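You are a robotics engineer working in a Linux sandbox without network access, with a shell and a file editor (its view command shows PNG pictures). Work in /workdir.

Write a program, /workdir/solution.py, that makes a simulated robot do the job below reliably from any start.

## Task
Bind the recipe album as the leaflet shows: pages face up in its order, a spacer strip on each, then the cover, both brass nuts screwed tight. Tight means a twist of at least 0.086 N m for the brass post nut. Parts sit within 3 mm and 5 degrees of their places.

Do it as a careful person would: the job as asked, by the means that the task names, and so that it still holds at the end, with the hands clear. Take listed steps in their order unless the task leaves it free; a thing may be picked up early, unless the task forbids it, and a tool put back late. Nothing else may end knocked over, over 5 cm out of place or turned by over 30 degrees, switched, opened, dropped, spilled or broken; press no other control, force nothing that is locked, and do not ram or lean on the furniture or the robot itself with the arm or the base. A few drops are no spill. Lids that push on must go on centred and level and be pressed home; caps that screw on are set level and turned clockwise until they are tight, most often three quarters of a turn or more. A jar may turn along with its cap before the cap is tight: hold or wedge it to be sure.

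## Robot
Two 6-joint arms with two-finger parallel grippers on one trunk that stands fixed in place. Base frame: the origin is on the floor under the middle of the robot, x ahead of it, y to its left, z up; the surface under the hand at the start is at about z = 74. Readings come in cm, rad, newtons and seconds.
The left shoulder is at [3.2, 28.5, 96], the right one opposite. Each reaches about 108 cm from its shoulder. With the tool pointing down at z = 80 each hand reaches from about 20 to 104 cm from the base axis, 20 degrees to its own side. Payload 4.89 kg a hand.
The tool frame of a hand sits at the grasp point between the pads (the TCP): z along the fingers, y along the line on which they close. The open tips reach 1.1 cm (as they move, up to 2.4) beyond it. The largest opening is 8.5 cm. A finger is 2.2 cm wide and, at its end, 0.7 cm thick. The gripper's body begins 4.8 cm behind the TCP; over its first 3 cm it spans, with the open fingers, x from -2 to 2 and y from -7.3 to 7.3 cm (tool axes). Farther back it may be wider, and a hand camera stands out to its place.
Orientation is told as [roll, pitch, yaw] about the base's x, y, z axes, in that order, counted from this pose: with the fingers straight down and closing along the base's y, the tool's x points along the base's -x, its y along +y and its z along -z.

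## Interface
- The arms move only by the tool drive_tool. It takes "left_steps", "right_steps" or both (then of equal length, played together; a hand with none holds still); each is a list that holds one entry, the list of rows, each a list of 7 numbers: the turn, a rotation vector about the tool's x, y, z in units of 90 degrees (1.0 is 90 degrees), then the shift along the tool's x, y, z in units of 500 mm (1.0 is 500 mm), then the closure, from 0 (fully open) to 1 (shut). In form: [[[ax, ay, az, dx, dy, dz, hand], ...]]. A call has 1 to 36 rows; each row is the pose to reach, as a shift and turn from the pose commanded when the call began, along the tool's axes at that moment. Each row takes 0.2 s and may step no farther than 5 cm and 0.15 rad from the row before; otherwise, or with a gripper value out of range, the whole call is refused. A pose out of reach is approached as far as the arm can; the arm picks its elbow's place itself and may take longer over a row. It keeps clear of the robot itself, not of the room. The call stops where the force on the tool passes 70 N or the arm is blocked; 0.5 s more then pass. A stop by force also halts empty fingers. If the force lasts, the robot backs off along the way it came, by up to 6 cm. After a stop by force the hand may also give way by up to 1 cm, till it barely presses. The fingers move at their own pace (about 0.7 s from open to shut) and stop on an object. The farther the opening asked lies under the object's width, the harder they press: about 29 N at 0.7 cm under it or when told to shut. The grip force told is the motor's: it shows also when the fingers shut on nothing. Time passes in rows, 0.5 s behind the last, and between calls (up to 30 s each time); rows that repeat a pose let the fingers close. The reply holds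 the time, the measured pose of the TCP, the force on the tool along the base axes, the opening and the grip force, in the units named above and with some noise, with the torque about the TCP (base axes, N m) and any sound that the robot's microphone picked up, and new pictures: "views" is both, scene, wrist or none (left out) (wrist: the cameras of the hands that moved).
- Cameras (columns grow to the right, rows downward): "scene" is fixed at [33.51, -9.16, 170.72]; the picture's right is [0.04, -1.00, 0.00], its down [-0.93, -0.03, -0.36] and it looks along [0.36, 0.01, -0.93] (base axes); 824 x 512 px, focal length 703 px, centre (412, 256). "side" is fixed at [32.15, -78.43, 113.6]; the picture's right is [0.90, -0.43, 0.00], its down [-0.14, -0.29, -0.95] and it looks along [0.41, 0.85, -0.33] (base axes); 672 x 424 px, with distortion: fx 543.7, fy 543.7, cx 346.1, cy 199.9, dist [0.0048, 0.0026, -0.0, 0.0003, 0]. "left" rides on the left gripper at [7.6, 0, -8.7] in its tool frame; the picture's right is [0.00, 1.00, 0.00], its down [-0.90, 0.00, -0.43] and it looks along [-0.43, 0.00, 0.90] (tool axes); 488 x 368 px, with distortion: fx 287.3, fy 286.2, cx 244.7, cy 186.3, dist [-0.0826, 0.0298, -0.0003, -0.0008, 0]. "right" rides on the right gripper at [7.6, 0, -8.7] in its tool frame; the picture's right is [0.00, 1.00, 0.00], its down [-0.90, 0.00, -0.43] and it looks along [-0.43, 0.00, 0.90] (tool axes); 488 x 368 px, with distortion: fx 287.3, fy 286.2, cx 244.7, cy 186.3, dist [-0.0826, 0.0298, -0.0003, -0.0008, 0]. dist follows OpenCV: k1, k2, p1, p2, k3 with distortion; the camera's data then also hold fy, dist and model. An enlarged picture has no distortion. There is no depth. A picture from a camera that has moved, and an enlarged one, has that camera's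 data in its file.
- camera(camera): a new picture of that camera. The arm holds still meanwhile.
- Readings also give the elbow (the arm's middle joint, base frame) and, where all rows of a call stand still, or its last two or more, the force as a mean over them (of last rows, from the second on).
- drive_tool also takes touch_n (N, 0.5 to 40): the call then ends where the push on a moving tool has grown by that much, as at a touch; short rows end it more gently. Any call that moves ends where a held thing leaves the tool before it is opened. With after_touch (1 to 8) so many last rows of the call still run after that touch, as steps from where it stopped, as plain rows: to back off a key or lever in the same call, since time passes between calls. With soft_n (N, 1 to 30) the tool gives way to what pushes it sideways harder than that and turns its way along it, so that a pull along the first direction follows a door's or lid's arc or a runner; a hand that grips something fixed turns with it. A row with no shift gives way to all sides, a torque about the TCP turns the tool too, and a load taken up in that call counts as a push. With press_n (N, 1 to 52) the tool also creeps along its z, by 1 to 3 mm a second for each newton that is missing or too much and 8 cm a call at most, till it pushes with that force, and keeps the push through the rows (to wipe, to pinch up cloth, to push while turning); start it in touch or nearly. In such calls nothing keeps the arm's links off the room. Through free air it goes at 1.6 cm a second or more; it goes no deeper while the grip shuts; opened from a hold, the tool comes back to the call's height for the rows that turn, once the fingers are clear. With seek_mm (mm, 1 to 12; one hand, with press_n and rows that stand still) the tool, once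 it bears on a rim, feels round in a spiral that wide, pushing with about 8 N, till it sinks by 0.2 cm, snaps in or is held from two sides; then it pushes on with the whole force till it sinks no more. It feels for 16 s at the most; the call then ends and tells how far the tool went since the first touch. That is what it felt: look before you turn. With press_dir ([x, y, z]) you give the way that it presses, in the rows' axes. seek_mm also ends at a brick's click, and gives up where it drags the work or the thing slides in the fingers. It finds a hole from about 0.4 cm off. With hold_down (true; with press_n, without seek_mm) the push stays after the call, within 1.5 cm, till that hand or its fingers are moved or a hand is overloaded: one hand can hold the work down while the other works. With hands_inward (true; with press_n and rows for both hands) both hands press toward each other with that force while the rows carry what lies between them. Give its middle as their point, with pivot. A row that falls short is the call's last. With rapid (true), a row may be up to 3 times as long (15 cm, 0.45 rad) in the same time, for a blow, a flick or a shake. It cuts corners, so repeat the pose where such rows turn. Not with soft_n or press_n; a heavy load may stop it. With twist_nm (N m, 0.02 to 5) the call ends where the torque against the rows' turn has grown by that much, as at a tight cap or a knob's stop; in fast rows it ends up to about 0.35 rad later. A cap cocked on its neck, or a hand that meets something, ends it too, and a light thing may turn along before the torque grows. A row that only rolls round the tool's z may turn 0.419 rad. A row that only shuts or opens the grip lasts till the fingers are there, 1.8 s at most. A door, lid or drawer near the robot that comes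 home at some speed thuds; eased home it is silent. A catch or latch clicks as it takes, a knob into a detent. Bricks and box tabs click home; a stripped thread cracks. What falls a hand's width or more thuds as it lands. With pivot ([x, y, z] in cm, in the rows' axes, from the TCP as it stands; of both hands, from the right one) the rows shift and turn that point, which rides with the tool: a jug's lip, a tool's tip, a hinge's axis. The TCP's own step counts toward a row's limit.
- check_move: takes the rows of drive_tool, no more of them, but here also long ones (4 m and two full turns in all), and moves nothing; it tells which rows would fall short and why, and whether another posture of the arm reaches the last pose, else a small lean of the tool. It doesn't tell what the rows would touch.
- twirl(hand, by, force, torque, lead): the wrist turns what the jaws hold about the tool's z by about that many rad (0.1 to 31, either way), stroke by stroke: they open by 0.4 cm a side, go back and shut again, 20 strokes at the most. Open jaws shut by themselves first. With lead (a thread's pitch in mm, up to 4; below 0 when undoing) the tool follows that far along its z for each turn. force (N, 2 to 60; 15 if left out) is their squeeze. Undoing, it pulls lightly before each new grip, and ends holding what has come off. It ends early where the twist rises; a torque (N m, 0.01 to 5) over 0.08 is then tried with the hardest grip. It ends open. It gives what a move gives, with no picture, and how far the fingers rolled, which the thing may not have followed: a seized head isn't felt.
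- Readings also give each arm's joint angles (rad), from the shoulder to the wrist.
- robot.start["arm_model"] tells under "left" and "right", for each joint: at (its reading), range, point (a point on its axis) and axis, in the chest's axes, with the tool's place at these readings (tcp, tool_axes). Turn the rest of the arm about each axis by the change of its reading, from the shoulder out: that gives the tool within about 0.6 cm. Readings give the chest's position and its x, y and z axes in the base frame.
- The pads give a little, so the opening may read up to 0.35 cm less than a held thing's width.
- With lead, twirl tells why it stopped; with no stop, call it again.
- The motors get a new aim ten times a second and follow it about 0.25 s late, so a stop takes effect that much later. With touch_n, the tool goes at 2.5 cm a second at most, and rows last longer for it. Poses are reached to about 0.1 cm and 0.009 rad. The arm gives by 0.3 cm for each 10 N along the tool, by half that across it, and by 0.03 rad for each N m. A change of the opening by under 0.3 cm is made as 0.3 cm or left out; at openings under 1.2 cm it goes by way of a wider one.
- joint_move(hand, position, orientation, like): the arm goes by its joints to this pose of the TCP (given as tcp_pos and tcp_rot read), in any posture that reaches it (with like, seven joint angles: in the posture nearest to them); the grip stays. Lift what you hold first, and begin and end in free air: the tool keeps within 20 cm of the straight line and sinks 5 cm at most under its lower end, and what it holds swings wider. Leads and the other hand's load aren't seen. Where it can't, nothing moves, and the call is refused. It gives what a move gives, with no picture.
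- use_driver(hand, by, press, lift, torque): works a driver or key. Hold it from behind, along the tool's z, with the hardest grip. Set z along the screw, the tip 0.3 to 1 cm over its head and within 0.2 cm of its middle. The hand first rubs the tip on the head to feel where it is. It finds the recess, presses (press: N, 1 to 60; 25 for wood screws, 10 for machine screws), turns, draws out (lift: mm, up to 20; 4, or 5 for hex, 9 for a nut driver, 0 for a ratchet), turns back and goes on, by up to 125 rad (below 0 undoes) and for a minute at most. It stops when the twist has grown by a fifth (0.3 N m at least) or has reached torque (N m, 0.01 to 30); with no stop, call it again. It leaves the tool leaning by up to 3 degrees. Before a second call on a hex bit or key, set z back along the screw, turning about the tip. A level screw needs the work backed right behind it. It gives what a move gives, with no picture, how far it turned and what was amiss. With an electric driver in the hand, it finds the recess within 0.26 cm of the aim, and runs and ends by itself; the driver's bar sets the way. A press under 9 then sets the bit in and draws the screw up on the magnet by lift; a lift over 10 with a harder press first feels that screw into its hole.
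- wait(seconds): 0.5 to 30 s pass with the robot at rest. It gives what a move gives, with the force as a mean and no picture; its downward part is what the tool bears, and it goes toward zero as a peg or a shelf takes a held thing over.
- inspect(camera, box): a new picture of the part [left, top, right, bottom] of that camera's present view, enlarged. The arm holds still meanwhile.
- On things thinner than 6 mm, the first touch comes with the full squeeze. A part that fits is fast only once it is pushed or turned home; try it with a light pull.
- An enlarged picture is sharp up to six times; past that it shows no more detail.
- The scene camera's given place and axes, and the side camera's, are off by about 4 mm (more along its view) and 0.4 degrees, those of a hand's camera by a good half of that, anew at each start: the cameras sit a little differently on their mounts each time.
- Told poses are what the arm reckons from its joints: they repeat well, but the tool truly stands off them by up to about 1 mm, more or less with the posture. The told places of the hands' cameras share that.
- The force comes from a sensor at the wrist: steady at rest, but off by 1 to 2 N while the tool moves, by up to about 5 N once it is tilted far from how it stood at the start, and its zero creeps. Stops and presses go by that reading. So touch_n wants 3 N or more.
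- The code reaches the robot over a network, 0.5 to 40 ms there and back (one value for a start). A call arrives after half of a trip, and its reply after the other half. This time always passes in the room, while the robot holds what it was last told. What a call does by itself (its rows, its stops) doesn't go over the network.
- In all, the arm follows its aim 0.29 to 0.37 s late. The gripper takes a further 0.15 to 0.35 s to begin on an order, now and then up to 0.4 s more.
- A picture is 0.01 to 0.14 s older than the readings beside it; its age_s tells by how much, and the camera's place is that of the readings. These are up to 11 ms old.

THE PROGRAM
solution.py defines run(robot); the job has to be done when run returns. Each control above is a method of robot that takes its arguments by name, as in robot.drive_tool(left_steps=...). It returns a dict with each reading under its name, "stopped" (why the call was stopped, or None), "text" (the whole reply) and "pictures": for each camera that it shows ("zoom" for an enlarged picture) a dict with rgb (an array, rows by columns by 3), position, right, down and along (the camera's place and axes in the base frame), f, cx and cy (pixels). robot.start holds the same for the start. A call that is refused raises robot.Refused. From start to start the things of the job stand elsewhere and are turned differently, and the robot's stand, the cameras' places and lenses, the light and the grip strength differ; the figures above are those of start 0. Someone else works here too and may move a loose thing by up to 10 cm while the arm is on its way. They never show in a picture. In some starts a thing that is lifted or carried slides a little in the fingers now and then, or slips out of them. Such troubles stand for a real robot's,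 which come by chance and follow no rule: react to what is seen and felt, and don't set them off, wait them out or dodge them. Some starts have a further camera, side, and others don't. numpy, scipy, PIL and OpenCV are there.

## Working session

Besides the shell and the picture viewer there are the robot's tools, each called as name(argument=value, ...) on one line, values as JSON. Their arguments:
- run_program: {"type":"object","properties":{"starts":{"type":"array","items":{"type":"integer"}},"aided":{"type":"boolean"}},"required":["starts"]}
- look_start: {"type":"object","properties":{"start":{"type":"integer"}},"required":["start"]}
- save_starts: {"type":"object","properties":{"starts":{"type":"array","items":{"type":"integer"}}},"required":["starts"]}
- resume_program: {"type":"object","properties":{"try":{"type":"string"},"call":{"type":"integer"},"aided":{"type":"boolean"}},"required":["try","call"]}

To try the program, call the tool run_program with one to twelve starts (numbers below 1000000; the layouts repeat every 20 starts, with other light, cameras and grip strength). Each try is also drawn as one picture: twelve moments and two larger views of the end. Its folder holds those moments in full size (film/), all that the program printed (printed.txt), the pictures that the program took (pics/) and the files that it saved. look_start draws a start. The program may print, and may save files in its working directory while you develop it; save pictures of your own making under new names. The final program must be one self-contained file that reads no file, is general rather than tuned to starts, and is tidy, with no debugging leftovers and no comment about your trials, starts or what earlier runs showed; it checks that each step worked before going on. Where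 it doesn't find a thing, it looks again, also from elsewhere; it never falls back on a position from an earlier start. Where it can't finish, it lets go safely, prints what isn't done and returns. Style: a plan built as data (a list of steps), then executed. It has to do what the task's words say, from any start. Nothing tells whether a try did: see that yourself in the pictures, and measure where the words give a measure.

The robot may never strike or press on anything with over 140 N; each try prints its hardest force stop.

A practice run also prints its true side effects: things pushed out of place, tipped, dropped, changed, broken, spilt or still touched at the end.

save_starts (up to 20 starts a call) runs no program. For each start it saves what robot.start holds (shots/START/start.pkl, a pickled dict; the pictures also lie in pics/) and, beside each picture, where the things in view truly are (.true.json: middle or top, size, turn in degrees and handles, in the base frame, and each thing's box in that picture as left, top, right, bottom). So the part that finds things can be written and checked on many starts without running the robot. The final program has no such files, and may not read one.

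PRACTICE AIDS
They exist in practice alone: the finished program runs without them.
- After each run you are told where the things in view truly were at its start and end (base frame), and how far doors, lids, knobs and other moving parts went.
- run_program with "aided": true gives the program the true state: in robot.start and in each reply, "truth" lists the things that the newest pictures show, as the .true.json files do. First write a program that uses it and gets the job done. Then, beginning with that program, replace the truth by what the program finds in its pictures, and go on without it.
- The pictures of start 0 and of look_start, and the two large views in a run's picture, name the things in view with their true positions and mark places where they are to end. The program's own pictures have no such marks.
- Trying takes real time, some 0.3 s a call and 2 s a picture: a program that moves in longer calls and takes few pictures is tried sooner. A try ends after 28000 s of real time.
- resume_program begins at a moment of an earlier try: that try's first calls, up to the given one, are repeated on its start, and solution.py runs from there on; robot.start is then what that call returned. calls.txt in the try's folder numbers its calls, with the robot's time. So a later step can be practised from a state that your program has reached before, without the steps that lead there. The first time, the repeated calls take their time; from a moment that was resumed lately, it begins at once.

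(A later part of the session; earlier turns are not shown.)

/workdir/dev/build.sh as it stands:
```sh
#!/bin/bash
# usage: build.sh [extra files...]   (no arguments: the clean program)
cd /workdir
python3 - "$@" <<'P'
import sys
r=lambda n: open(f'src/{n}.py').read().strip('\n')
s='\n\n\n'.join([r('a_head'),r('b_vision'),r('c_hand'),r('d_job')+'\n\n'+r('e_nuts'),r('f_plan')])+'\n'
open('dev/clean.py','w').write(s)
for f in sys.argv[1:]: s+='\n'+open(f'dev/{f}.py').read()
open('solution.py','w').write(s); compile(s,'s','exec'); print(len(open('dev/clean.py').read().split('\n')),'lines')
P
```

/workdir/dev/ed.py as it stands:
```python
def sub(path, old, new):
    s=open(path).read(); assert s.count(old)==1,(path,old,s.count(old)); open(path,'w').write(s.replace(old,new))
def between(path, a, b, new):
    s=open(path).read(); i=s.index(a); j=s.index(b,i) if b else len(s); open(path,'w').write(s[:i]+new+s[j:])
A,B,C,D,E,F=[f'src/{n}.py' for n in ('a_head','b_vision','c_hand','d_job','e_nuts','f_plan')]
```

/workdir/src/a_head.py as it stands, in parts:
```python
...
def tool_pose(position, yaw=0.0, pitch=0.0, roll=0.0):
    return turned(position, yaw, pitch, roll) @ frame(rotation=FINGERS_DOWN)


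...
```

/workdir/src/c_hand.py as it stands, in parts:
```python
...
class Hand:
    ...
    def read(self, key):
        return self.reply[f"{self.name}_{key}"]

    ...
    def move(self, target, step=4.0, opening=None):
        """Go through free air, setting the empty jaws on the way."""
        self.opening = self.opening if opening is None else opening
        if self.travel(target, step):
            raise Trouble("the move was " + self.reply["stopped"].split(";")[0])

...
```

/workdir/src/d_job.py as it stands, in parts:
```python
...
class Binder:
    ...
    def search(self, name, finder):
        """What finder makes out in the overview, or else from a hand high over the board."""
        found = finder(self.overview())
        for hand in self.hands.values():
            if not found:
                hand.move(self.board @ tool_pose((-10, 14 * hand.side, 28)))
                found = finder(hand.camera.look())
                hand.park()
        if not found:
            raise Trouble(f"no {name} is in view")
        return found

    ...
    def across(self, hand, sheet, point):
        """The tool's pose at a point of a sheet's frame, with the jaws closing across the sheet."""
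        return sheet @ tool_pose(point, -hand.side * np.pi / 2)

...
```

```bash
cd /workdir && cat src/b_vision.py
```

```text
# ---------------------------------------------------------------- seeing

SIDE_POINTS, END_POINTS = 12, 4     # places at which the edges of a sheet are looked for


class Camera:
    """What is learnt about one camera: how it sits on its mount and how it shows grey."""

    def __init__(self, robot, name):
        self.robot, self.name = robot, name
        self.mount = np.eye(4)
        self.grey = np.array([0.0, 0.0, 4.5])

    def look(self):
        return View(self.robot.camera(camera=self.name)["pictures"][self.name], self)

    def enlarge(self, view, point, radius):
        """An enlarged picture round a point; view is a whole picture from the same place."""
        size = np.array(view.rgb.shape[1::-1])
        half = size * np.clip(radius * view.scale(point) / size[1], 1 / 12, 0.5)
        middle = np.clip(view.pixels(point), half, size - half)
        box = [int(round(v)) for v in (*(middle - half), *(middle + half))]
        return View(self.robot.inspect(camera=self.name, box=box)["pictures"]["zoom"], self)

    def balance(self, view, board):
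        """Take the grey from the free lanes of the board."""
        lanes = [(x, y, 0) for x in np.arange(-12, 13) for y in np.arange(-14, 15)
                 if x > 5 or abs(y) > 9]
        tones = view.tones(view.colours(carried(board, lanes)))
        tones = tones[tones[:, 2] > -1.0]
        if len(tones) < 20:
            raise Trouble("the board is not in view")
        self.grey = self.grey + np.median(tones, axis=0)


class View:
    """One picture and the way in which it maps the room."""

    def __init__(self, picture, camera):
        self.camera = camera
        self.rgb = np.asarray(picture["rgb"], np.float32)
        axes = np.column_stack([picture[key] for key in ("right", "down", "along")])
        self.told = frame(picture["position"], axes)
        self.focal = np.array([picture["f"], picture.get("fy", picture["f"])])
        self.centre = np.array([picture["cx"], picture["cy"]])
        self.distortion = picture.get("dist", np.zeros(5))

    @property
    def pose(self):
        return self.told @ self.camera.mount

    @property
    def eye(self):
        return self.pose[:3, 3]

    def scale(self, point):
        """Pixels for each cm at a point."""
        return self.focal[0] / carried(inverse(self.pose), point)[2]

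    def pixels(self, points):
        seen = carried(inverse(self.pose), points)
        depth = np.maximum(seen[..., 2], 0.1)
        x, y = seen[..., 0] / depth, seen[..., 1] / depth
        k1, k2, p1, p2, k3 = self.distortion
        r = np.minimum(x * x + y * y, 1.5)
        bulge = 1 + r * (k1 + r * (k2 + r * k3))
        bent = [x * bulge + 2 * p1 * x * y + p2 * (r + 2 * x * x),
                y * bulge + 2 * p2 * x * y + p1 * (r + 2 * y * y)]
        return np.stack(bent, axis=-1) * self.focal + self.centre

    def ray(self, pixel):
        """The line of sight through a pixel of an enlarged picture."""
        return self.pose[:3, :3] @ unit(np.append((pixel - self.centre) / self.focal, 1))

    def onto(self, plane, points):
        """Where the lines of sight through points meet a frame's xy plane, in that frame."""
        eye, points = carried(inverse(plane), self.eye), carried(inverse(plane), points)
        return eye + (points - eye) * eye[2] / (eye[2] - points[..., 2:])

    def sample(self, pixels):
        """Colours at pixels; black outside the picture."""
        grid = np.clip(pixels, -9, 9999).astype(np.float32).reshape(len(pixels), -1, 2)
        return cv2.remap(self.rgb, grid, None, cv2.INTER_LINEAR).reshape(*pixels.shape[:-1], 3)

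    def colours(self, points):
        return self.sample(self.pixels(points))

    def tones(self, colours):
        red, green, blue = np.moveaxis(np.log(colours + 10.0), -1, 0)
        return np.stack([red - green, blue - green, green], axis=-1) - self.camera.grey


def yellowness(tones):
    """Near 0 for grey, red and brown, 0.25 for wood, 0.5 for brass."""
    red, blue = np.exp(tones[..., 0]), np.exp(tones[..., 1])
    return (np.minimum(red, 1) - blue) / np.maximum(red, 1)


def likeness(tones, colour, as_seen=None):
    """How well tones fit a named colour, from 0 to 1; as_seen is its tone in this picture."""
    if colour == "dark":
        return np.clip((np.percentile(tones[..., 2], 75) - tones[..., 2] - 0.15) / 0.35, 0, 1)
    if colour == "brass":
        return np.clip((yellowness(tones) - 0.27) / 0.15, 0, 1)
    usual, spread = COLOURS[colour]
    off = (tones - (usual if as_seen is None else as_seen)) / spread
    return np.exp(-0.5 * np.sum(off ** 2, axis=-1))


def find_pattern(view, pattern, window, half, yaws, cell, count=1):
    """The best places for a pattern in the window's xy plane, as (score, pose) pairs."""
    xs, ys = (np.arange(-h, h + cell / 2, cell) for h in half)
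    grid = np.stack(np.meshgrid(xs, ys, [0.0], indexing="ij"), axis=-1)[:, :, 0]
    tones = view.tones(view.colours(carried(window, grid)))
    pattern = [entry for entry in pattern if entry[1]]
    maps = {colour: likeness(tones, colour).astype(np.float32) for colour, _, _ in pattern}
    corner = np.abs([box for _, _, box in pattern]).max(axis=0)
    steps = int(np.hypot(corner[:2].max(), corner[2:].max()) / cell) + 1
    dx, dy = np.mgrid[-steps:steps + 1, -steps:steps + 1].astype(np.float32) * cell

    def inside(values, low, high):
        return np.clip(np.minimum(values - low, high - values) / cell + 0.5, 0, 1)

    best, best_yaw = np.full(grid.shape[:2], -9.0), np.zeros(grid.shape[:2])
    for yaw in yaws:
        x, y = dx * np.cos(yaw) + dy * np.sin(yaw), dy * np.cos(yaw) - dx * np.sin(yaw)
        kernels = dict.fromkeys(maps, 0.0)
        for colour, weight, (x0, x1, y0, y1) in pattern:
            box = inside(x, x0, x1) * inside(y, y0, y1)
            kernels[colour] = kernels[colour] + weight * box / box.sum()
        score = sum(cv2.filter2D(maps[c], -1, kernels[c], borderType=cv2.BORDER_REPLICATE)
                    for c in maps)
        best_yaw[score > best] = yaw
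        best = np.maximum(best, score)

    found = []
    for _ in range(count):
        peak = np.unravel_index(np.argmax(best), best.shape)
        place = turned(grid[peak], best_yaw[peak])
        found.append((best[peak], window @ place))
        off = np.abs(carried(inverse(place), grid))
        best[(off[..., 0] < corner[:2].max()) & (off[..., 1] < corner[2:].max())] = -9
    return found


def sheet_outline(kind, pose, eye):
    """Points round a sheet's coloured face and their outward directions, in its frame."""
    low, high = kind.face
    sides = [((x, y, 0), (way, 0, 0)) for x, way in ((low, -1), (high, 1))
             for y in np.linspace(-6.7, 6.7, SIDE_POINTS)]
    ends = [((x, way * HALF_LENGTH, 0), (0, way, 0)) for way in (-1, 1)
            for x in np.linspace(low + 0.45, high - 0.45, END_POINTS)]
    points, outward = np.array(sides + ends, float).transpose(1, 0, 2)
    flank_shows = np.sum((carried(inverse(pose), eye) - points) * outward, axis=1) > 0
    printed = (outward[:, 0] > 0) & (high < kind.width / 2)
    points[flank_shows & ~printed, 2] = -kind.thick / 2
    return points, outward


def face_tones(view, pose, points):
    """The tone of a sheet's face round each point: one hue, but light and shade as they fall."""
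    nearby = points[:, None] + np.outer(np.linspace(-1, 1, 5), (0, 1, 0))
    tones = view.tones(view.colours(carried(pose, nearby.clip(-7, 7))))
    face = np.median(tones, axis=1)
    face[:, :2] = np.median(face[:, :2], axis=0)
    return face


def sheet_edges(view, kind, pose, points, outward, span):
    """Look across each outline point for the edge: its offset, and whether there is one."""
    offsets = np.linspace(-span, span, 81 if span > 0.3 else 21)
    lengthwise = np.linspace(-0.2, 0.2, 5)[:, None] * np.cross(UP, outward)[:, None, None]
    probes = points[:, None, None] + offsets[:, None, None] * outward[:, None, None] + lengthwise
    colours = view.colours(carried(pose, probes))
    in_picture = colours.any(axis=(2, 3))
    colours = colours.mean(axis=2)
    own = np.minimum(2 * likeness(view.tones(colours), kind.colour,
                                  face_tones(view, pose, points - 0.7 * outward)[:, None]), 1)
    between = (offsets[1:] + offsets[:-1]) / 2
    if span > 0.3:
        width = int(0.25 / (offsets[1] - offsets[0]))
        kernel = np.concatenate([np.arange(1, width + 1), -np.arange(width, 0, -1)])[None]
        drop = cv2.filter2D(own, -1, 2 * kernel / np.abs(kernel).sum(),
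                            borderType=cv2.BORDER_REPLICATE)[:, 1:]
        best = np.argmax(drop - 0.15 * np.abs(between) / span, axis=1)
        rows = np.arange(len(points))
        beyond = in_picture[rows, np.minimum(best + width, len(between))]
        return between[best], (drop[rows, best] > 0.3) & beyond
    contrast = colours[:, :3].mean(axis=1) - colours[:, -3:].mean(axis=1)
    fall = np.maximum(np.einsum("psc,pc->ps", -np.diff(colours, axis=1), contrast), 1e-6) ** 3
    clear = (own[:, :3].mean(axis=1) - own[:, -3:].mean(axis=1) > 0.25) & in_picture[:, -1]
    return fall @ between / fall.sum(axis=1), clear


def soften(misses):
    """Residuals for least squares in which outliers count little."""
    return misses / (1 + (misses / 2) ** 2) ** 0.4


def best_fit(misses, start, slack, noise):
    """The parameters that make the misses small and themselves stay within about slack."""
    return least_squares(lambda trial: np.append(soften(misses(trial) / noise), trial / slack),
                         start, x_scale=slack, max_nfev=20).x


def fit_sheet(views, kind, guess, slack):
    """Fit a sheet's pose to its edges: the share of its sides and ends that fits, and the pose.

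    slack is how far each of its six freedoms may be off. A seventh is the number of pixels
    by which a bright thing looks larger than it is.
    """
    def sighting(view, pose, span):
        points, outward = sheet_outline(kind, pose, view.eye)
        offsets, clear = sheet_edges(view, kind, pose, points, outward, span)
        edges, beside = (view.pixels(carried(pose, points + offsets[:, None] * outward + aside))
                         for aside in (0, 0.1 * np.cross(outward, UP)))
        return view, points[clear], edges[clear], unit(square_to(beside - edges))[clear]

    def misses(trial):
        pose = guess @ nudge(trial[:6])
        return np.concatenate([np.sum((view.pixels(carried(pose, points)) - edges) * across, axis=1)
                               + trial[6] for view, points, edges, across in sightings]) / scale

    change, scale = np.zeros(7), views[0].scale(guess[:3, 3])
    for span in (1.2, 0.5, 0.2, 0.16):
        sightings = [sighting(view, guess @ nudge(change[:6]), span) for view in views]
        change = best_fit(misses, change, np.append(slack, 0.3), span / 6)
    at_end = np.concatenate([np.abs(points[:, 1]) == HALF_LENGTH for _, points, _, _ in sightings])
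    weights = np.where(at_end, 0.2 / END_POINTS, 0.3 / SIDE_POINTS) / len(views)
    return weights @ np.exp(-(misses(change) / 0.08) ** 4), guess @ nudge(change[:6])


def locate_sheet(views, kind, rough):
    """The pose of a sheet that may lean on something, from two pictures; None if it isn't there."""
    leans = sorted(itertools.product((0, -0.4, 0.4), (0, -0.2, 0.2), (0, 1.5, 3.5)),
                   key=np.count_nonzero)
    fits, slack = [], np.array([1, 1, 1, 0.15, 0.007 * kind.width ** 2, 0.1])
    for pitch, roll, rise in leans:
        window = raised(rough, rise) @ turned((0, 0, 0), 0, pitch, roll)
        _, guess = find_pattern(views[-1], kind.pattern, window, (kind.width / 2 + 2.5, 11),
                                np.radians(np.arange(-9, 10, 1.5)), 0.2)[0]
        fits.append(fit_sheet(views, kind, guess, slack))
        if fits[-1][0] > 0.8:
            break
    share, sheet = max(fits, key=lambda fit: fit[0])
    return sheet if share > 0.5 else None


def brass_blob(view, point, radius):
    """Outline pixels of the brass spot of about that radius which lies nearest to a point."""
    size = radius * view.scale(point)
    mask = yellowness(view.tones(cv2.GaussianBlur(view.rgb, (0, 0), 1.5))) > 0.38
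    disc = cv2.getStructuringElement(cv2.MORPH_ELLIPSE, (int(size / 4) | 1,) * 2)
    mask = cv2.morphologyEx(mask.astype(np.uint8), cv2.MORPH_CLOSE, disc)
    mask = cv2.morphologyEx(mask, cv2.MORPH_OPEN, disc)
    hulls = [cv2.convexHull(c) for c in
             cv2.findContours(mask, cv2.RETR_EXTERNAL, cv2.CHAIN_APPROX_SIMPLE)[0]]
    hulls = [h[:, 0].astype(float) for h in hulls
             if 0.45 < cv2.contourArea(h) / (np.pi * size ** 2) < 2.0]
    return min(hulls, key=lambda h: np.linalg.norm(h.mean(axis=0) - view.pixels(point)),
               default=None)


def silhouette(view, body, count=40):
    """Evenly spaced pixels round a convex body, with their outward directions."""
    hull = cv2.convexHull(view.pixels(body).astype(np.float32))[:, 0]
    loop = np.vstack([hull, hull[:1]])
    run = np.append(0, np.cumsum(np.linalg.norm(np.diff(loop, axis=0), axis=1)))
    marks = (np.arange(count) + 0.5) * run[-1] / count
    pixels = np.column_stack([np.interp(marks, run, loop[:, i]) for i in (0, 1)])
    tangents = unit(np.diff(loop, axis=0)[np.searchsorted(run, marks) - 1])
    outward = square_to(tangents)
    return pixels, outward * np.sign(np.sum(outward * (pixels - hull.mean(axis=0))))


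def brass_edges(view, pixels, outward, span):
    """Where the brass ends near these silhouette pixels: edge pixels and their directions."""
    offsets = np.arange(-int(span) - 2, int(span) + 3.0)
    lengthwise = np.arange(-2, 3)[:, None] * square_to(outward)[:, None, None]
    probes = pixels[:, None, None] + offsets[:, None, None] * outward[:, None, None] + lengthwise
    yellow = yellowness(view.tones(view.sample(probes).mean(axis=2)))
    fall = cv2.GaussianBlur(yellow[:, :-4] - yellow[:, 4:], (5, 1), 1.0)
    clear = fall.max(axis=1) > 0.06
    edges = pixels + offsets[2:-2][fall.argmax(axis=1), None] * outward
    return edges[clear], outward[clear]


def overhang(view, body, edges, outward):
    """How far a body's silhouette stands out over the edges that were seen, in cm."""
    reach = (view.pixels(body) @ outward.T).max(axis=0) - np.sum(edges * outward, axis=1)
    return reach / view.scale(body[0])


def post_edges(view, tip):
    """The edges round the top of the post whose tip is expected near this point."""
    body, scale = POST_BODY + tip, view.scale(tip)
    pixels, outward = silhouette(view, body)
    upward = unit(view.pixels(tip) - view.pixels(tip - UP))
    free = outward @ upward > -0.2
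    yellow = yellowness(view.tones(cv2.GaussianBlur(view.rgb, (0, 0), 0.03 * scale)))
    yellow = np.clip(yellow, 0.2, 0.5).astype(np.float32)
    shifts = np.mgrid[-30:31, -30:31].reshape(2, -1).T * 0.025 * scale

    def level(offset):
        probes = shifts[:, None] + (pixels + offset * scale * outward)[free]
        return cv2.remap(yellow, probes.astype(np.float32), None, cv2.INTER_LINEAR,
                         borderMode=cv2.BORDER_REPLICATE).mean(axis=1)

    score = level(-0.06) - level(0.06)
    if score.max() < 0.06:
        raise Trouble("a post is not where it should be")
    return brass_edges(view, pixels[free] + shifts[score.argmax()], outward[free], 0.06 * scale)


def fit_nut(views, guess, slack):
    """Fit a nut's pose to its silhouettes: the share of them that fits, and the pose.

    slack is how far it may be off along and about the base's axes.
    """
    def moved(change):
        return frame(guess[:3, 3]) @ nudge(change) @ frame(rotation=guess[:3, :3])

    def misses(trial):
        body = carried(moved(trial), NUT_BODY)
        return np.concatenate([overhang(v, body, *e) for v, e in zip(views, edges)])

    change = np.zeros(6)
    for span in (0.35, 0.15, 0.08):
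        body = carried(moved(change), NUT_BODY)
        edges = [brass_edges(v, *silhouette(v, body), span * v.scale(body[0])) for v in views]
        change = best_fit(misses, change, slack, span / 6)
    return np.exp(-(misses(change) / 0.04) ** 2).sum() / (40 * len(views)), moved(change)


def refit_nut(view, nut, slack):
    """A nut's pose, shifted to fit one more picture; None if it doesn't fit."""
    share, nut = fit_nut([view], nut, np.append(slack, [1e-3] * 3))
    return nut if share > 0.4 else None


def shows_hole(view, nut):
    """Whether the face of a nut that its z points out of has the threaded hole."""
    middle, rim = (view.tones(view.colours(carried(nut, rings([(r, NUT_HALF) for r in radii]))))
                   for radii in ((0.06, 0.12, 0.18), (0.4, 0.5, 0.6)))
    return np.abs(middle - np.median(rim, axis=0))[:, 2].mean() > 0.15


def locate_nut(views, near):
    """The pose of a nut from enlarged pictures taken from two sides; None if there is none."""
    blobs = [brass_blob(view, near, NUT_RADIUS) for view in views]
    if any(blob is None for blob in blobs):
        return None
    rays = [v.ray((b.min(axis=0) + b.max(axis=0)) / 2) for v, b in zip(views, blobs)]
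    across = [np.eye(3) - np.outer(ray, ray) for ray in rays]
    centre = np.linalg.solve(sum(across), sum(a @ v.eye for a, v in zip(across, views)))
    axes = [UP, *rings([(0.5, 0.87)], 6), *rings([(1, 0)], 12)[:6]]
    share, nut = max((fit_nut(views, along_axis(centre, axis), np.full(6, 0.5)) for axis in axes),
                     key=lambda fit: fit[0])
    if share < 0.45:
        return None
    over = turned((0, 0, 0), roll=np.pi)
    view, face = max(itertools.product(views, (nut, nut @ over)),
                     key=lambda pair: unit(pair[0].eye - centre) @ pair[1][:3, 2])
    return face @ over if shows_hole(view, face) else face


def locate_leaflet(view, board):
    """The leaflet's pose: from the middle of its foot, x up its slope, z out of its face."""
    table = raised(board, -BOARD_THICK)
    leaflet = table @ turned((BOARD_HALF[0] + 3, 0, 0), pitch=-LEAFLET_LEAN)
    for half, cell in (((45, 50), 0.4), ((34, 34), 0.2)):
        score, seen = find_pattern(view, LEAFLET_PATTERN, leaflet, half,
                                   np.radians(np.arange(-12, 12.1, 1)) * cell / 0.4, cell)[0]
        left, right = view.onto(table, carried(seen, [(0, 15, 0), (0, -15, 0)]))
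        yaw = np.arctan2(right[0] - left[0], left[1] - right[1])
        leaflet = table @ turned((left + right) / 2, yaw, -LEAFLET_LEAN)
    if score < 0.6:
        raise Trouble("the leaflet is not in view")
    return leaflet


def read_order(view, leaflet):
    """The colours of the pages in the order in which the leaflet's steps add them."""
    panel = np.mgrid[-3:3:0.15, -6:6:0.15, 0:1].transpose(1, 2, 3, 0)[:, :, 0]
    tones = [view.tones(view.colours(carried(leaflet, panel + (x, y, 0))))
             for x, y in LEAFLET_PAGES]
    shares = [{c: np.mean(likeness(t, c) > 0.3) for c in PAGE_COLOURS} for t in tones]
    order = max(itertools.permutations(PAGE_COLOURS),
                key=lambda colours: np.prod([s[c] for s, c in zip(shares, colours)]))
    if min(s[c] for s, c in zip(shares, order)) < 0.03:
        raise Trouble("the leaflet's pages can't be made out")
    return order
```

```bash
cd /workdir && python3 - <<'P'
exec(open('dev/ed.py').read())
sub(D,"hand.move(self.board @ tool_pose((-10, 14 * hand.side, 28)))","hand.move(self.across(hand, self.board, (5, 22 * hand.side, 28)))")
P
cat dev/drop.py dev/f_nuts.py dev/f_sheets.py; cat dev/st.sh; dev/build.sh rec drop f_nuts
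```

```text
ATTEMPTS = 6
DROP = dict(armed=False, done=set(), rng=None, what=('lay', 'screw a'))
_drive = Hand.drive
def drive(self, poses, **o):
    if DROP['armed'] and self.holds() and np.linalg.norm((poses[-1] - self.aim)[:2, 3]) > 4:
        DROP['armed'] = False
        k = DROP['rng'].integers(0, max(len(poses) - 1, 1))
        steps = [inverse(self.aim) @ pose for pose in poses]
        rows = [[*Rotation.from_matrix(s[:3, :3]).as_rotvec() / (np.pi / 2), *s[:3, 3] / 50, 1 - (self.opening + 2.2 * (i >= k)) / WIDE_OPEN] for i, s in enumerate(steps)]
        self.reply = self.robot.drive_tool(**{self.name + '_steps': [np.array(rows).tolist()]}); self.follow(poses[-1])
        _drive(self, [self.aim]); note('DROPPED at row', k, 'of', len(poses))
        raise Trouble('DROP')
    return _drive(self, poses, **o)
Hand.drive = drive
def dev_plan(plan):
    def arm(step):
        def action(b, *a):
            if DROP['rng'] is None: DROP['rng'] = np.random.default_rng(int(b.robot.start['pictures']['scene']['rgb'].sum()))
            if step.aim not in DROP['done']: DROP['done'].add(step.aim); DROP['armed'] = True
            return step.action(b, *a)
        return step._replace(action=action)
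    return [arm(s) if s.aim.startswith(DROP['what']) else s for s in dev_filter(plan)]
def dev_filter(plan): return plan
def print(*a):
    note('PRINT', *a)
    if not str(a[0]).startswith('Trying'): __import__('builtins').print(*[str(x)[:70] for x in a])
DROP['what'] = ('screw a',)
def dev_filter(plan): return [s for s in plan if "nut" not in s.aim and "check" not in s.aim]
python3 /workdir/dev/st.py $1 | sed 's/the fingers met something on the way to the [a-z]*\( page\| strip\| cover\)\?/MET/g; s/the [a-z]* hand did not get a proper hold/NOHOLD/g; s/there was no room for the fingers beside the [a-z]* [a-z]*/SLID/g; s/\[!DROP\]/*/g; s/the [a-z]*\( [a-z]*\)\? is not where it was/NOTTHERE/g; s/the move was the held thing left the tool/LOST/g; s/the nut lies where the fingers can.t get at it/NOGRASP/g; s/the nut is not tight yet/LOOSE/g'
1373 lines
```

```bash
cd /workdir && grep -n "22 \* hand.side" src/d_job.py solution.py; tail -5 solution.py; ls; ls runs 2>/dev/null | tail -5
```

```text
src/d_job.py:57:                hand.move(self.across(hand, self.board, (5, 22 * hand.side, 28)))
solution.py:794:                hand.move(self.across(hand, self.board, (5, 22 * hand.side, 28)))
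def print(*a):
    note('PRINT', *a)
    if not str(a[0]).startswith('Trying'): __import__('builtins').print(*[str(x)[:70] for x in a])

DROP['what'] = ('screw a',)
dev
pics
runs
shots
solution.py
src
start0
025_start46
025_start50
025_start52
025_start54
026_start40
```

run_program(starts=[19,40,46,54,66,74,75,78,62,68,64,65], aided=true)

```text
start 19: the program ran to its end; ended at 1067 s after 672 calls; force stops 0; side effects: none; picture: runs/027_start19/film.png
truly, at the start (base frame, cm): red recipe page middle [82.7, 34.0, 76.1], turned -90.0 degrees; spacer strip middle [65.5, 11.0, 76.0], turned -90.0 degrees; yellow recipe page middle [82.7, -12.0, 76.1], turned -90.0 degrees; spacer strip middle [61.0, 11.0, 76.0], turned -90.0 degrees; teal recipe page middle [63.3, 34.0, 76.1], turned -90.0 degrees; spacer strip middle [65.5, -12.0, 76.0], turned -90.0 degrees; pink recipe page middle [73.0, 34.0, 76.1], turned -90.0 degrees; spacer strip middle [61.0, -12.0, 76.0], turned -90.0 degrees; album title cover middle [73.5, -12.0, 76.0], turned -90.0 degrees; brass post nut middle [91.8, 30.1, 74.8], turned 48.0 degrees; brass post nut middle [81.5, 1.9, 75.6], turned 150.0 degrees; album back cover middle [74.0, 11.0, 77.9], turned -90.0 degrees; grey project board middle [73.0, 11.0, 75.5], turned -90.0 degrees
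truly, at the end (base frame, cm): red recipe page middle [74.0, 11.0, 76.8], turned -90.0 degrees; spacer strip middle [76.0, 11.1, 76.9], turned -89.0 degrees; yellow recipe page middle [74.0, 11.1, 77.3], turned -90.0 degrees; spacer strip middle [76.0, 11.1, 77.4], turned -89.0 degrees; teal recipe page middle [74.0, 11.1, 77.8], turned -90.0 degrees; spacer strip middle [76.1, 11.1, 77.9], turned -90.0 degrees; pink recipe page middle [74.0, 11.0, 78.3], turned -90.0 degrees; spacer strip middle [76.0, 11.0, 78.4], turned -90.0 degrees; album title cover middle [74.0, 11.1, 78.6], turned -89.0 degrees; brass post nut middle [76.0, 16.1, 79.3], turned -117.0 degrees; brass post nut middle [76.1, 6.1, 79.3], turned 161.0 degrees
The album is bound: red, yellow, teal, pink, the cover, both nuts tigh
clock 1066.6 real 1515 calls 673

start 40: the program ran to its end; ended at 1162 s after 691 calls; force stops 0; side effects: none; picture: runs/027_start40/film.png
truly, at the start (base frame, cm): red recipe page middle [77.7, 19.0, 76.1], turned -90.0 degrees; spacer strip middle [60.5, -4.0, 76.0], turned -90.0 degrees; yellow recipe page middle [77.7, -27.0, 76.1], turned -90.0 degrees; spacer strip middle [56.0, -4.0, 76.0], turned -90.0 degrees; teal recipe page middle [58.3, 19.0, 76.1], turned -90.0 degrees; spacer strip middle [60.5, -27.0, 76.0], turned -90.0 degrees; pink recipe page middle [68.0, 19.0, 76.1], turned -90.0 degrees; spacer strip middle [56.0, -27.0, 76.0], turned -90.0 degrees; album title cover middle [68.5, -27.0, 76.0], turned -90.0 degrees; brass post nut middle [75.0, -14.4, 75.6], turned 31.0 degrees; brass post nut middle [76.9, -3.2, 75.6], turned 61.0 degrees; album back cover middle [69.0, -4.0, 77.9], turned -90.0 degrees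; grey project board middle [68.0, -4.0, 75.5], turned -90.0 degrees
truly, at the end (base frame, cm): red recipe page middle [69.0, -4.0, 76.8], turned -91.0 degrees; spacer strip middle [71.0, -4.0, 76.9], turned -91.0 degrees; yellow recipe page middle [69.0, -4.0, 77.3], turned -90.0 degrees; spacer strip middle [70.9, -3.9, 77.4], turned -90.0 degrees; teal recipe page middle [69.0, -4.0, 77.8], turned -90.0 degrees; spacer strip middle [71.0, -3.9, 77.9], turned -90.0 degrees; pink recipe page middle [69.0, -3.9, 78.3], turned -90.0 degrees; spacer strip middle [71.0, -3.9, 78.4], turned -90.0 degrees; album title cover middle [69.0, -3.9, 78.6], turned -90.0 degrees; brass post nut middle [71.0, 1.0, 79.3], turned 92.0 degrees; brass post nut middle [70.9, -9.0, 79.3], turned 140.0 degrees
The album is bound: red, yellow, teal, pink, the cover, both nuts tigh
clock 1161.7 real 1668 calls 692

start 46: the program ran to its end; ended at 951 s after 568 calls; force stops 0; side effects: none; picture: runs/027_start46/film.png
truly, at the start (base frame, cm): red recipe page middle [72.7, 24.0, 76.1], turned -90.0 degrees; spacer strip middle [55.5, 1.0, 76.0], turned -90.0 degrees; yellow recipe page middle [72.7, -22.0, 76.1], turned -90.0 degrees; spacer strip middle [51.0, 1.0, 76.0], turned -90.0 degrees; teal recipe page middle [53.3, 24.0, 76.1], turned -90.0 degrees; spacer strip middle [55.5, -22.0, 76.0], turned -90.0 degrees; pink recipe page middle [63.0, 24.0, 76.1], turned -90.0 degrees; spacer strip middle [51.0, -22.0, 76.0], turned -90.0 degrees; album title cover middle [63.5, -22.0, 76.0], turned -90.0 degrees; brass post nut middle [69.2, 2.7, 75.6], turned 91.0 degrees; brass post nut middle [75.3, -5.6, 75.6], turned 87.0 degrees; album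 back cover middle [64.0, 1.0, 77.9], turned -90.0 degrees; grey project board middle [63.0, 1.0, 75.5], turned -90.0 degrees
truly, at the end (base frame, cm): red recipe page middle [64.0, 0.9, 76.8], turned -90.0 degrees; spacer strip middle [66.1, 0.9, 76.9], turned -90.0 degrees; yellow recipe page middle [64.0, 1.0, 77.3], turned -90.0 degrees; spacer strip middle [66.0, 0.9, 77.4], turned -91.0 degrees; teal recipe page middle [64.0, 0.9, 77.8], turned -90.0 degrees; spacer strip middle [66.0, 1.0, 77.9], turned -91.0 degrees; pink recipe page middle [64.0, 0.9, 78.3], turned -90.0 degrees; spacer strip middle [66.1, 1.0, 78.4], turned -91.0 degrees; album title cover middle [64.1, 1.0, 78.7], turned -90.0 degrees; brass post nut middle [66.0, -4.1, 79.3], turned 0.0 degrees; brass post nut middle [66.1, 5.9, 79.3], turned 173.0 degrees
The album is bound: red, yellow, teal, pink, the cover, both nuts tigh
clock 950.8 real 1439 calls 569

start 54: the program ran to its end; ended at 833 s after 531 calls; force stops 0; side effects: none; picture: runs/027_start54/film.png
truly, at the start (base frame, cm): red recipe page middle [77.7, 24.0, 76.1], turned -90.0 degrees; spacer strip middle [60.5, 1.0, 76.0], turned -90.0 degrees; yellow recipe page middle [77.7, -22.0, 76.1], turned -90.0 degrees; spacer strip middle [56.0, 1.0, 76.0], turned -90.0 degrees; teal recipe page middle [58.3, 24.0, 76.1], turned -90.0 degrees; spacer strip middle [60.5, -22.0, 76.0], turned -90.0 degrees; pink recipe page middle [68.0, 24.0, 76.1], turned -90.0 degrees; spacer strip middle [56.0, -22.0, 76.0], turned -90.0 degrees; album title cover middle [68.5, -22.0, 76.0], turned -90.0 degrees; brass post nut middle [71.9, 12.0, 75.6], turned 50.0 degrees; brass post nut middle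 [75.4, -0.8, 75.6], turned -80.0 degrees; album back cover middle [69.0, 1.0, 77.9], turned -90.0 degrees; grey project board middle [68.0, 1.0, 75.5], turned -90.0 degrees
truly, at the end (base frame, cm): red recipe page middle [69.0, 1.1, 76.8], turned -90.0 degrees; spacer strip middle [71.0, 1.1, 76.9], turned -90.0 degrees; yellow recipe page middle [69.0, 1.2, 77.3], turned -90.0 degrees; spacer strip middle [71.1, 1.2, 77.4], turned -90.0 degrees; teal recipe page middle [69.1, 1.1, 77.8], turned -90.0 degrees; spacer strip middle [71.0, 1.2, 77.9], turned -90.0 degrees; pink recipe page middle [69.1, 1.2, 78.3], turned -90.0 degrees; spacer strip middle [71.0, 1.2, 78.4], turned -90.0 degrees; album title cover middle [69.1, 1.2, 78.7], turned -89.0 degrees; brass post nut middle [71.1, -3.9, 79.3], turned 89.0 degrees; brass post nut middle [71.2, 5.1, 79.6], turned 10.0 degrees
Not done: screw a nut onto the left post; tighten the left nut; check 
clock 832.6 real 1166 calls 532

start 66: the program ran to its end; ended at 1088 s after 635 calls; force stops 0; side effects: none; picture: runs/027_start66/film.png
truly, at the start (base frame, cm): red recipe page middle [72.7, 24.0, 76.1], turned -90.0 degrees; spacer strip middle [55.5, 1.0, 76.0], turned -90.0 degrees; yellow recipe page middle [72.7, -22.0, 76.1], turned -90.0 degrees; spacer strip middle [51.0, 1.0, 76.0], turned -90.0 degrees; teal recipe page middle [53.3, 24.0, 76.1], turned -90.0 degrees; spacer strip middle [55.5, -22.0, 76.0], turned -90.0 degrees; pink recipe page middle [63.0, 24.0, 76.1], turned -90.0 degrees; spacer strip middle [51.0, -22.0, 76.0], turned -90.0 degrees; album title cover middle [63.5, -22.0, 76.0], turned -90.0 degrees; brass post nut middle [69.2, 2.7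, 75.6], turned 91.0 degrees; brass post nut middle [75.3, -5.6, 75.6], turned 87.0 degrees; album back cover middle [64.0, 1.0, 77.9], turned -90.0 degrees; grey project board middle [63.0, 1.0, 75.5], turned -90.0 degrees
truly, at the end (base frame, cm): red recipe page middle [64.1, 1.0, 76.8], turned -90.0 degrees; spacer strip middle [66.1, 1.0, 76.9], turned -90.0 degrees; yellow recipe page middle [64.1, 1.0, 77.3], turned -90.0 degrees; spacer strip middle [66.1, 0.9, 77.4], turned -90.0 degrees; teal recipe page middle [64.1, 1.0, 77.8], turned -90.0 degrees; spacer strip middle [66.1, 1.0, 77.9], turned -90.0 degrees; pink recipe page middle [64.0, 1.0, 78.3], turned -90.0 degrees; spacer strip middle [66.1, 1.0, 78.4], turned -90.0 degrees; album title cover middle [64.1, 1.0, 78.6], turned -90.0 degrees; brass post nut middle [66.1, -4.0, 79.3], turned 179.0 degrees; brass post nut middle [66.1, 6.0, 79.3], turned -20.0 degrees
The album is bound: red, yellow, teal, pink, the cover, both nuts tigh
clock 1088.2 real 1610 calls 636

start 74: the program ran to its end; ended at 1143 s after 695 calls; force stops 0; side effects: none; picture: runs/027_start74/film.png
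truly, at the start (base frame, cm): red recipe page middle [77.7, 24.0, 76.1], turned -90.0 degrees; spacer strip middle [60.5, 1.0, 76.0], turned -90.0 degrees; yellow recipe page middle [77.7, -22.0, 76.1], turned -90.0 degrees; spacer strip middle [56.0, 1.0, 76.0], turned -90.0 degrees; teal recipe page middle [58.3, 24.0, 76.1], turned -90.0 degrees; spacer strip middle [60.5, -22.0, 76.0], turned -90.0 degrees; pink recipe page middle [68.0, 24.0, 76.1], turned -90.0 degrees; spacer strip middle [56.0, -22.0, 76.0], turned -90.0 degrees; album title cover middle [68.5, -22.0, 76.0], turned -90.0 degrees; brass post nut middle [71.9, 12.0, 75.6], turned 50.0 degrees; brass post nut middle [75.4, -0.8, 75.6], turned -80.0 degrees; album back cover middle [69.0, 1.0, 77.9], turned -90.0 degrees; grey project board middle [68.0, 1.0, 75.5], turned -90.0 degrees; album leaflet middle [95.6, 10.2, 87.3], turned -91.0 degrees
truly, at the end (base frame, cm): red recipe page middle [69.0, 1.0, 76.8], turned -90.0 degrees; spacer strip middle [71.0, 1.0, 76.9], turned -90.0 degrees; yellow recipe page middle [69.1, 1.0, 77.3], turned -90.0 degrees; spacer strip middle [71.1, 1.0, 77.4], turned -90.0 degrees; teal recipe page middle [69.1, 1.0, 77.8], turned -90.0 degrees; spacer strip middle [71.1, 1.1, 77.9], turned -90.0 degrees; pink recipe page middle [69.0, 1.0, 78.3], turned -90.0 degrees; spacer strip middle [71.1, 1.1, 78.4], turned -90.0 degrees; album title cover middle [69.1, 1.1, 78.7], turned -90.0 degrees; brass post nut middle [71.1, -4.0, 79.3], turned 33.0 degrees; brass post nut middle [71.0, 6.0, 79.3], turned 39.0 degrees
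The album is bound: red, yellow, teal, pink, the cover, both nuts tigh
clock 1143.2 real 1799 calls 696

start 75: the program ran to its end; ended at 1153 s after 672 calls; force stops 0; side effects: none; picture: runs/027_start75/film.png
truly, at the start (base frame, cm): red recipe page middle [72.7, 24.0, 76.1], turned -90.0 degrees; spacer strip middle [55.5, 1.0, 76.0], turned -90.0 degrees; yellow recipe page middle [72.7, -22.0, 76.1], turned -90.0 degrees; spacer strip middle [51.0, 1.0, 76.0], turned -90.0 degrees; teal recipe page middle [53.3, 24.0, 76.1], turned -90.0 degrees; spacer strip middle [55.5, -22.0, 76.0], turned -90.0 degrees; pink recipe page middle [63.0, 24.0, 76.1], turned -90.0 degrees; spacer strip middle [51.0, -22.0, 76.0], turned -90.0 degrees; album title cover middle [63.5, -22.0, 76.0], turned -90.0 degrees; brass post nut middle [79.6, 13.5, 74.8], turned -99.0 degrees; brass post nut middle [69.6, 2.8, 75.6], turned -6.0 degrees; album back cover middle [64.0, 1.0, 77.9], turned -90.0 degrees; grey project board middle [63.0, 1.0, 75.5], turned -90.0 degrees; album leaflet middle [91.9, -7.8, 87.3], turned -92.0 degrees
truly, at the end (base frame, cm): red recipe page middle [64.0, 0.9, 76.8], turned -89.0 degrees; spacer strip middle [66.0, 0.9, 76.9], turned -89.0 degrees; yellow recipe page middle [64.0, 0.9, 77.3], turned -89.0 degrees; spacer strip middle [66.0, 0.9, 77.4], turned -89.0 degrees; teal recipe page middle [64.0, 0.9, 77.8], turned -89.0 degrees; spacer strip middle [66.0, 1.0, 77.9], turned -89.0 degrees; pink recipe page middle [64.0, 0.9, 78.3], turned -89.0 degrees; spacer strip middle [66.0, 1.0, 78.4], turned -89.0 degrees; album title cover middle [64.0, 0.9, 78.6], turned -89.0 degrees; brass post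 nut middle [66.1, -4.1, 79.3], turned 162.0 degrees; brass post nut middle [66.0, 5.9, 79.3], turned 148.0 degrees
The album is bound: red, yellow, teal, pink, the cover, both nuts tigh
clock 1152.5 real 1576 calls 673

start 78: the program ran to its end; ended at 1120 s after 673 calls; force stops 0; side effects: none; picture: runs/027_start78/film.png
truly, at the start (base frame, cm): red recipe page middle [82.7, 19.0, 76.1], turned -90.0 degrees; spacer strip middle [65.5, -4.0, 76.0], turned -90.0 degrees; yellow recipe page middle [82.7, -27.0, 76.1], turned -90.0 degrees; spacer strip middle [61.0, -4.0, 76.0], turned -90.0 degrees; teal recipe page middle [63.3, 19.0, 76.1], turned -90.0 degrees; spacer strip middle [65.5, -27.0, 76.0], turned -90.0 degrees; pink recipe page middle [73.0, 19.0, 76.1], turned -90.0 degrees; spacer strip middle [61.0, -27.0, 76.0], turned -90.0 degrees; album title cover middle [73.5, -27.0, 76.0], turned -90.0 degrees; brass post nut middle [90.9, 13.0, 74.8], turned -10.0 degrees; brass post nut middle [87.8, -9.9, 75.6], turned -172.0 degrees; album back cover middle [74.0, -4.0, 77.9], turned -90.0 degrees; grey project board middle [73.0, -4.0, 75.5], turned -90.0 degrees
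truly, at the end (base frame, cm): red recipe page middle [74.1, -4.0, 76.8], turned -90.0 degrees; spacer strip middle [76.0, -4.0, 76.9], turned -90.0 degrees; yellow recipe page middle [74.0, -4.0, 77.3], turned -89.0 degrees; spacer strip middle [76.0, -4.0, 77.4], turned -89.0 degrees; teal recipe page middle [74.0, -4.0, 77.8], turned -89.0 degrees; spacer strip middle [76.0, -4.0, 77.9], turned -89.0 degrees; pink recipe page middle [74.0, -4.1, 78.3], turned -89.0 degrees; spacer strip middle [76.0, -4.0, 78.4], turned -89.0 degrees; album title cover middle [74.1, -4.0, 78.7], turned -89.0 degrees; brass post nut middle [76.0, 0.9, 79.3], turned -161.0 degrees; brass post nut middle [76.1, -9.1, 79.3], turned 154.0 degrees
The album is bound: red, yellow, teal, pink, the cover, both nuts tigh
clock 1120.1 real 1542 calls 674

start 62: the program ran to its end; ended at 620 s after 419 calls; force stops 0; side effects: none; picture: runs/027_start62/film.png
truly, at the start (base frame, cm): red recipe page middle [72.7, 14.0, 76.1], turned -90.0 degrees; spacer strip middle [55.5, -9.0, 76.0], turned -90.0 degrees; yellow recipe page middle [72.7, -32.0, 76.1], turned -90.0 degrees; spacer strip middle [51.0, -9.0, 76.0], turned -90.0 degrees; teal recipe page middle [53.3, 14.0, 76.1], turned -90.0 degrees; spacer strip middle [55.5, -32.0, 76.0], turned -90.0 degrees; pink recipe page middle [63.0, 14.0, 76.1], turned -90.0 degrees; spacer strip middle [51.0, -32.0, 76.0], turned -90.0 degrees; album title cover middle [63.5, -32.0, 76.0], turned -90.0 degrees; brass post nut middle [71.3, 2.0, 75.6], turned -8.0 degrees; brass post nut middle [80.6, 1.7, 74.5], turned -114.0 degrees; album back cover middle [64.0, -9.0, 77.9], turned -90.0 degrees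; grey project board middle [63.0, -9.0, 75.5], turned -90.0 degrees
truly, at the end (base frame, cm): red recipe page middle [64.2, -9.0, 76.8], turned -90.0 degrees; spacer strip middle [66.1, -8.9, 76.9], turned -90.0 degrees; yellow recipe page middle [64.1, -8.9, 77.3], turned -90.0 degrees; spacer strip middle [66.2, -9.0, 77.4], turned -90.0 degrees; teal recipe page middle [64.1, -9.0, 77.8], turned -90.0 degrees; spacer strip middle [66.2, -8.9, 77.9], turned -90.0 degrees; pink recipe page middle [64.2, -8.9, 78.3], turned -90.0 degrees; spacer strip middle [66.1, -8.9, 78.4], turned -90.0 degrees; album title cover middle [65.3, -9.8, 79.5], turned -90.0 degrees; brass post nut middle [71.4, 2.0, 75.6], turned -8.0 degrees; brass post nut middle [80.6, 1.7, 74.5], turned -114.0 degrees
Not done: lay the cover; seat the cover; screw a nut onto the right po
clock 620.4 real 913 calls 420

start 68: the program ran to its end; ended at 1218 s after 716 calls; force stops 0; side effects: none; picture: runs/027_start68/film.png
truly, at the start (base frame, cm): red recipe page middle [72.7, 34.0, 76.1], turned -90.0 degrees; spacer strip middle [55.5, 11.0, 76.0], turned -90.0 degrees; yellow recipe page middle [72.7, -12.0, 76.1], turned -90.0 degrees; spacer strip middle [51.0, 11.0, 76.0], turned -90.0 degrees; teal recipe page middle [53.3, 34.0, 76.1], turned -90.0 degrees; spacer strip middle [55.5, -12.0, 76.0], turned -90.0 degrees; pink recipe page middle [63.0, 34.0, 76.1], turned -90.0 degrees; spacer strip middle [51.0, -12.0, 76.0], turned -90.0 degrees; album title cover middle [63.5, -12.0, 76.0], turned -90.0 degrees; brass post nut middle [69.6, 22.7, 75.6], turned 94.0 degrees; brass post nut middle [81.1, 8.8, 74.5], turned 128.0 degrees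; album back cover middle [64.0, 11.0, 77.9], turned -90.0 degrees; grey project board middle [63.0, 11.0, 75.5], turned -90.0 degrees
truly, at the end (base frame, cm): red recipe page middle [64.0, 10.9, 76.8], turned -90.0 degrees; spacer strip middle [66.1, 10.9, 76.9], turned -90.0 degrees; yellow recipe page middle [64.0, 10.9, 77.3], turned -90.0 degrees; spacer strip middle [66.1, 10.9, 77.4], turned -90.0 degrees; teal recipe page middle [64.0, 10.9, 77.8], turned -90.0 degrees; spacer strip middle [66.0, 10.9, 77.9], turned -90.0 degrees; pink recipe page middle [64.0, 10.9, 78.3], turned -90.0 degrees; spacer strip middle [66.1, 11.0, 78.4], turned -90.0 degrees; album title cover middle [64.1, 10.9, 78.7], turned -90.0 degrees; brass post nut middle [66.0, 15.9, 79.3], turned 0.0 degrees; brass post nut middle [66.1, 5.9, 79.3], turned 100.0 degrees; stamped yellow t-shirt middle [48.1, -83.0, 74.2], its own corners (two of the hem, then the upper outer ends) [[25.0, -66.3, 74.2], [25.0, -99.6, 74.2], [59.6, -108.2, 74.3], [59.6, -57.8, 74.3]], the middle of its top edge [68.4, -83.0, 74.2], 100% lying open
The album is bound: red, yellow, teal, pink, the cover, both nuts tigh
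clock 1218.3 real 1597 calls 717

start 64: the program ran to its end; ended at 1121 s after 679 calls; force stops 0; side effects: none; picture: runs/027_start64/film.png
truly, at the start (base frame, cm): red recipe page middle [72.7, 24.0, 76.1], turned -90.0 degrees; spacer strip middle [55.5, 1.0, 76.0], turned -90.0 degrees; yellow recipe page middle [72.7, -22.0, 76.1], turned -90.0 degrees; spacer strip middle [51.0, 1.0, 76.0], turned -90.0 degrees; teal recipe page middle [53.3, 24.0, 76.1], turned -90.0 degrees; spacer strip middle [55.5, -22.0, 76.0], turned -90.0 degrees; pink recipe page middle [63.0, 24.0, 76.1], turned -90.0 degrees; spacer strip middle [51.0, -22.0, 76.0], turned -90.0 degrees; album title cover middle [63.5, -22.0, 76.0], turned -90.0 degrees; brass post nut middle [63.1, -9.4, 75.6], turned 180.0 degrees; brass post nut middle [79.7, 9.2, 74.8], turned 93.0 degrees; album back cover middle [64.0, 1.0, 77.9], turned -90.0 degrees; grey project board middle [63.0, 1.0, 75.5], turned -90.0 degrees
truly, at the end (base frame, cm): red recipe page middle [64.0, 1.0, 76.8], turned -90.0 degrees; spacer strip middle [66.0, 0.9, 76.9], turned -89.0 degrees; yellow recipe page middle [64.0, 0.9, 77.3], turned -90.0 degrees; spacer strip middle [66.0, 0.9, 77.4], turned -90.0 degrees; teal recipe page middle [64.0, 0.9, 77.8], turned -90.0 degrees; spacer strip middle [66.0, 0.9, 77.9], turned -90.0 degrees; pink recipe page middle [64.0, 1.0, 78.3], turned -90.0 degrees; spacer strip middle [66.0, 0.9, 78.4], turned -90.0 degrees; album title cover middle [64.1, 0.9, 78.6], turned -90.0 degrees; brass post nut middle [66.0, 5.9, 79.3], turned 116.0 degrees; brass post nut middle [66.1, -4.1, 79.3], turned -49.0 degrees
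The album is bound: red, yellow, teal, pink, the cover, both nuts tigh
clock 1120.7 real 1752 calls 680

start 65: the program ran to its end; ended at 921 s after 593 calls; force stops 0; side effects: none; picture: runs/027_start65/film.png
truly, at the start (base frame, cm): red recipe page middle [72.7, 24.0, 76.1], turned -90.0 degrees; spacer strip middle [55.5, 1.0, 76.0], turned -90.0 degrees; yellow recipe page middle [72.7, -22.0, 76.1], turned -90.0 degrees; spacer strip middle [51.0, 1.0, 76.0], turned -90.0 degrees; teal recipe page middle [53.3, 24.0, 76.1], turned -90.0 degrees; spacer strip middle [55.5, -22.0, 76.0], turned -90.0 degrees; pink recipe page middle [63.0, 24.0, 76.1], turned -90.0 degrees; spacer strip middle [51.0, -22.0, 76.0], turned -90.0 degrees; album title cover middle [63.5, -22.0, 76.0], turned -90.0 degrees; brass post nut middle [75.5, -6.8, 75.6], turned -91.0 degrees; brass post nut middle [79.7, 0.0, 74.5], turned -130.0 degrees; album back cover middle [64.0, 1.0, 77.9], turned -90.0 degrees; grey project board middle [63.0, 1.0, 75.5], turned -90.0 degrees
truly, at the end (base frame, cm): red recipe page middle [63.9, 1.0, 76.8], turned -90.0 degrees; spacer strip middle [66.0, 1.0, 76.9], turned -90.0 degrees; yellow recipe page middle [64.0, 1.0, 77.3], turned -90.0 degrees; spacer strip middle [66.0, 1.0, 77.4], turned -90.0 degrees; teal recipe page middle [64.0, 1.0, 77.8], turned -90.0 degrees; spacer strip middle [66.0, 1.0, 77.9], turned -90.0 degrees; pink recipe page middle [63.9, 1.0, 78.3], turned -90.0 degrees; spacer strip middle [66.0, 1.0, 78.4], turned -90.0 degrees; album title cover middle [64.0, 1.0, 78.7], turned -90.0 degrees; brass post nut middle [66.0, -4.0, 79.3], turned 122.0 degrees; brass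 post nut middle [68.4, 5.6, 75.6], turned 47.0 degrees
Not done: screw a nut onto the left post; tighten the left nut; check 
clock 920.6 real 1334 calls 594
```

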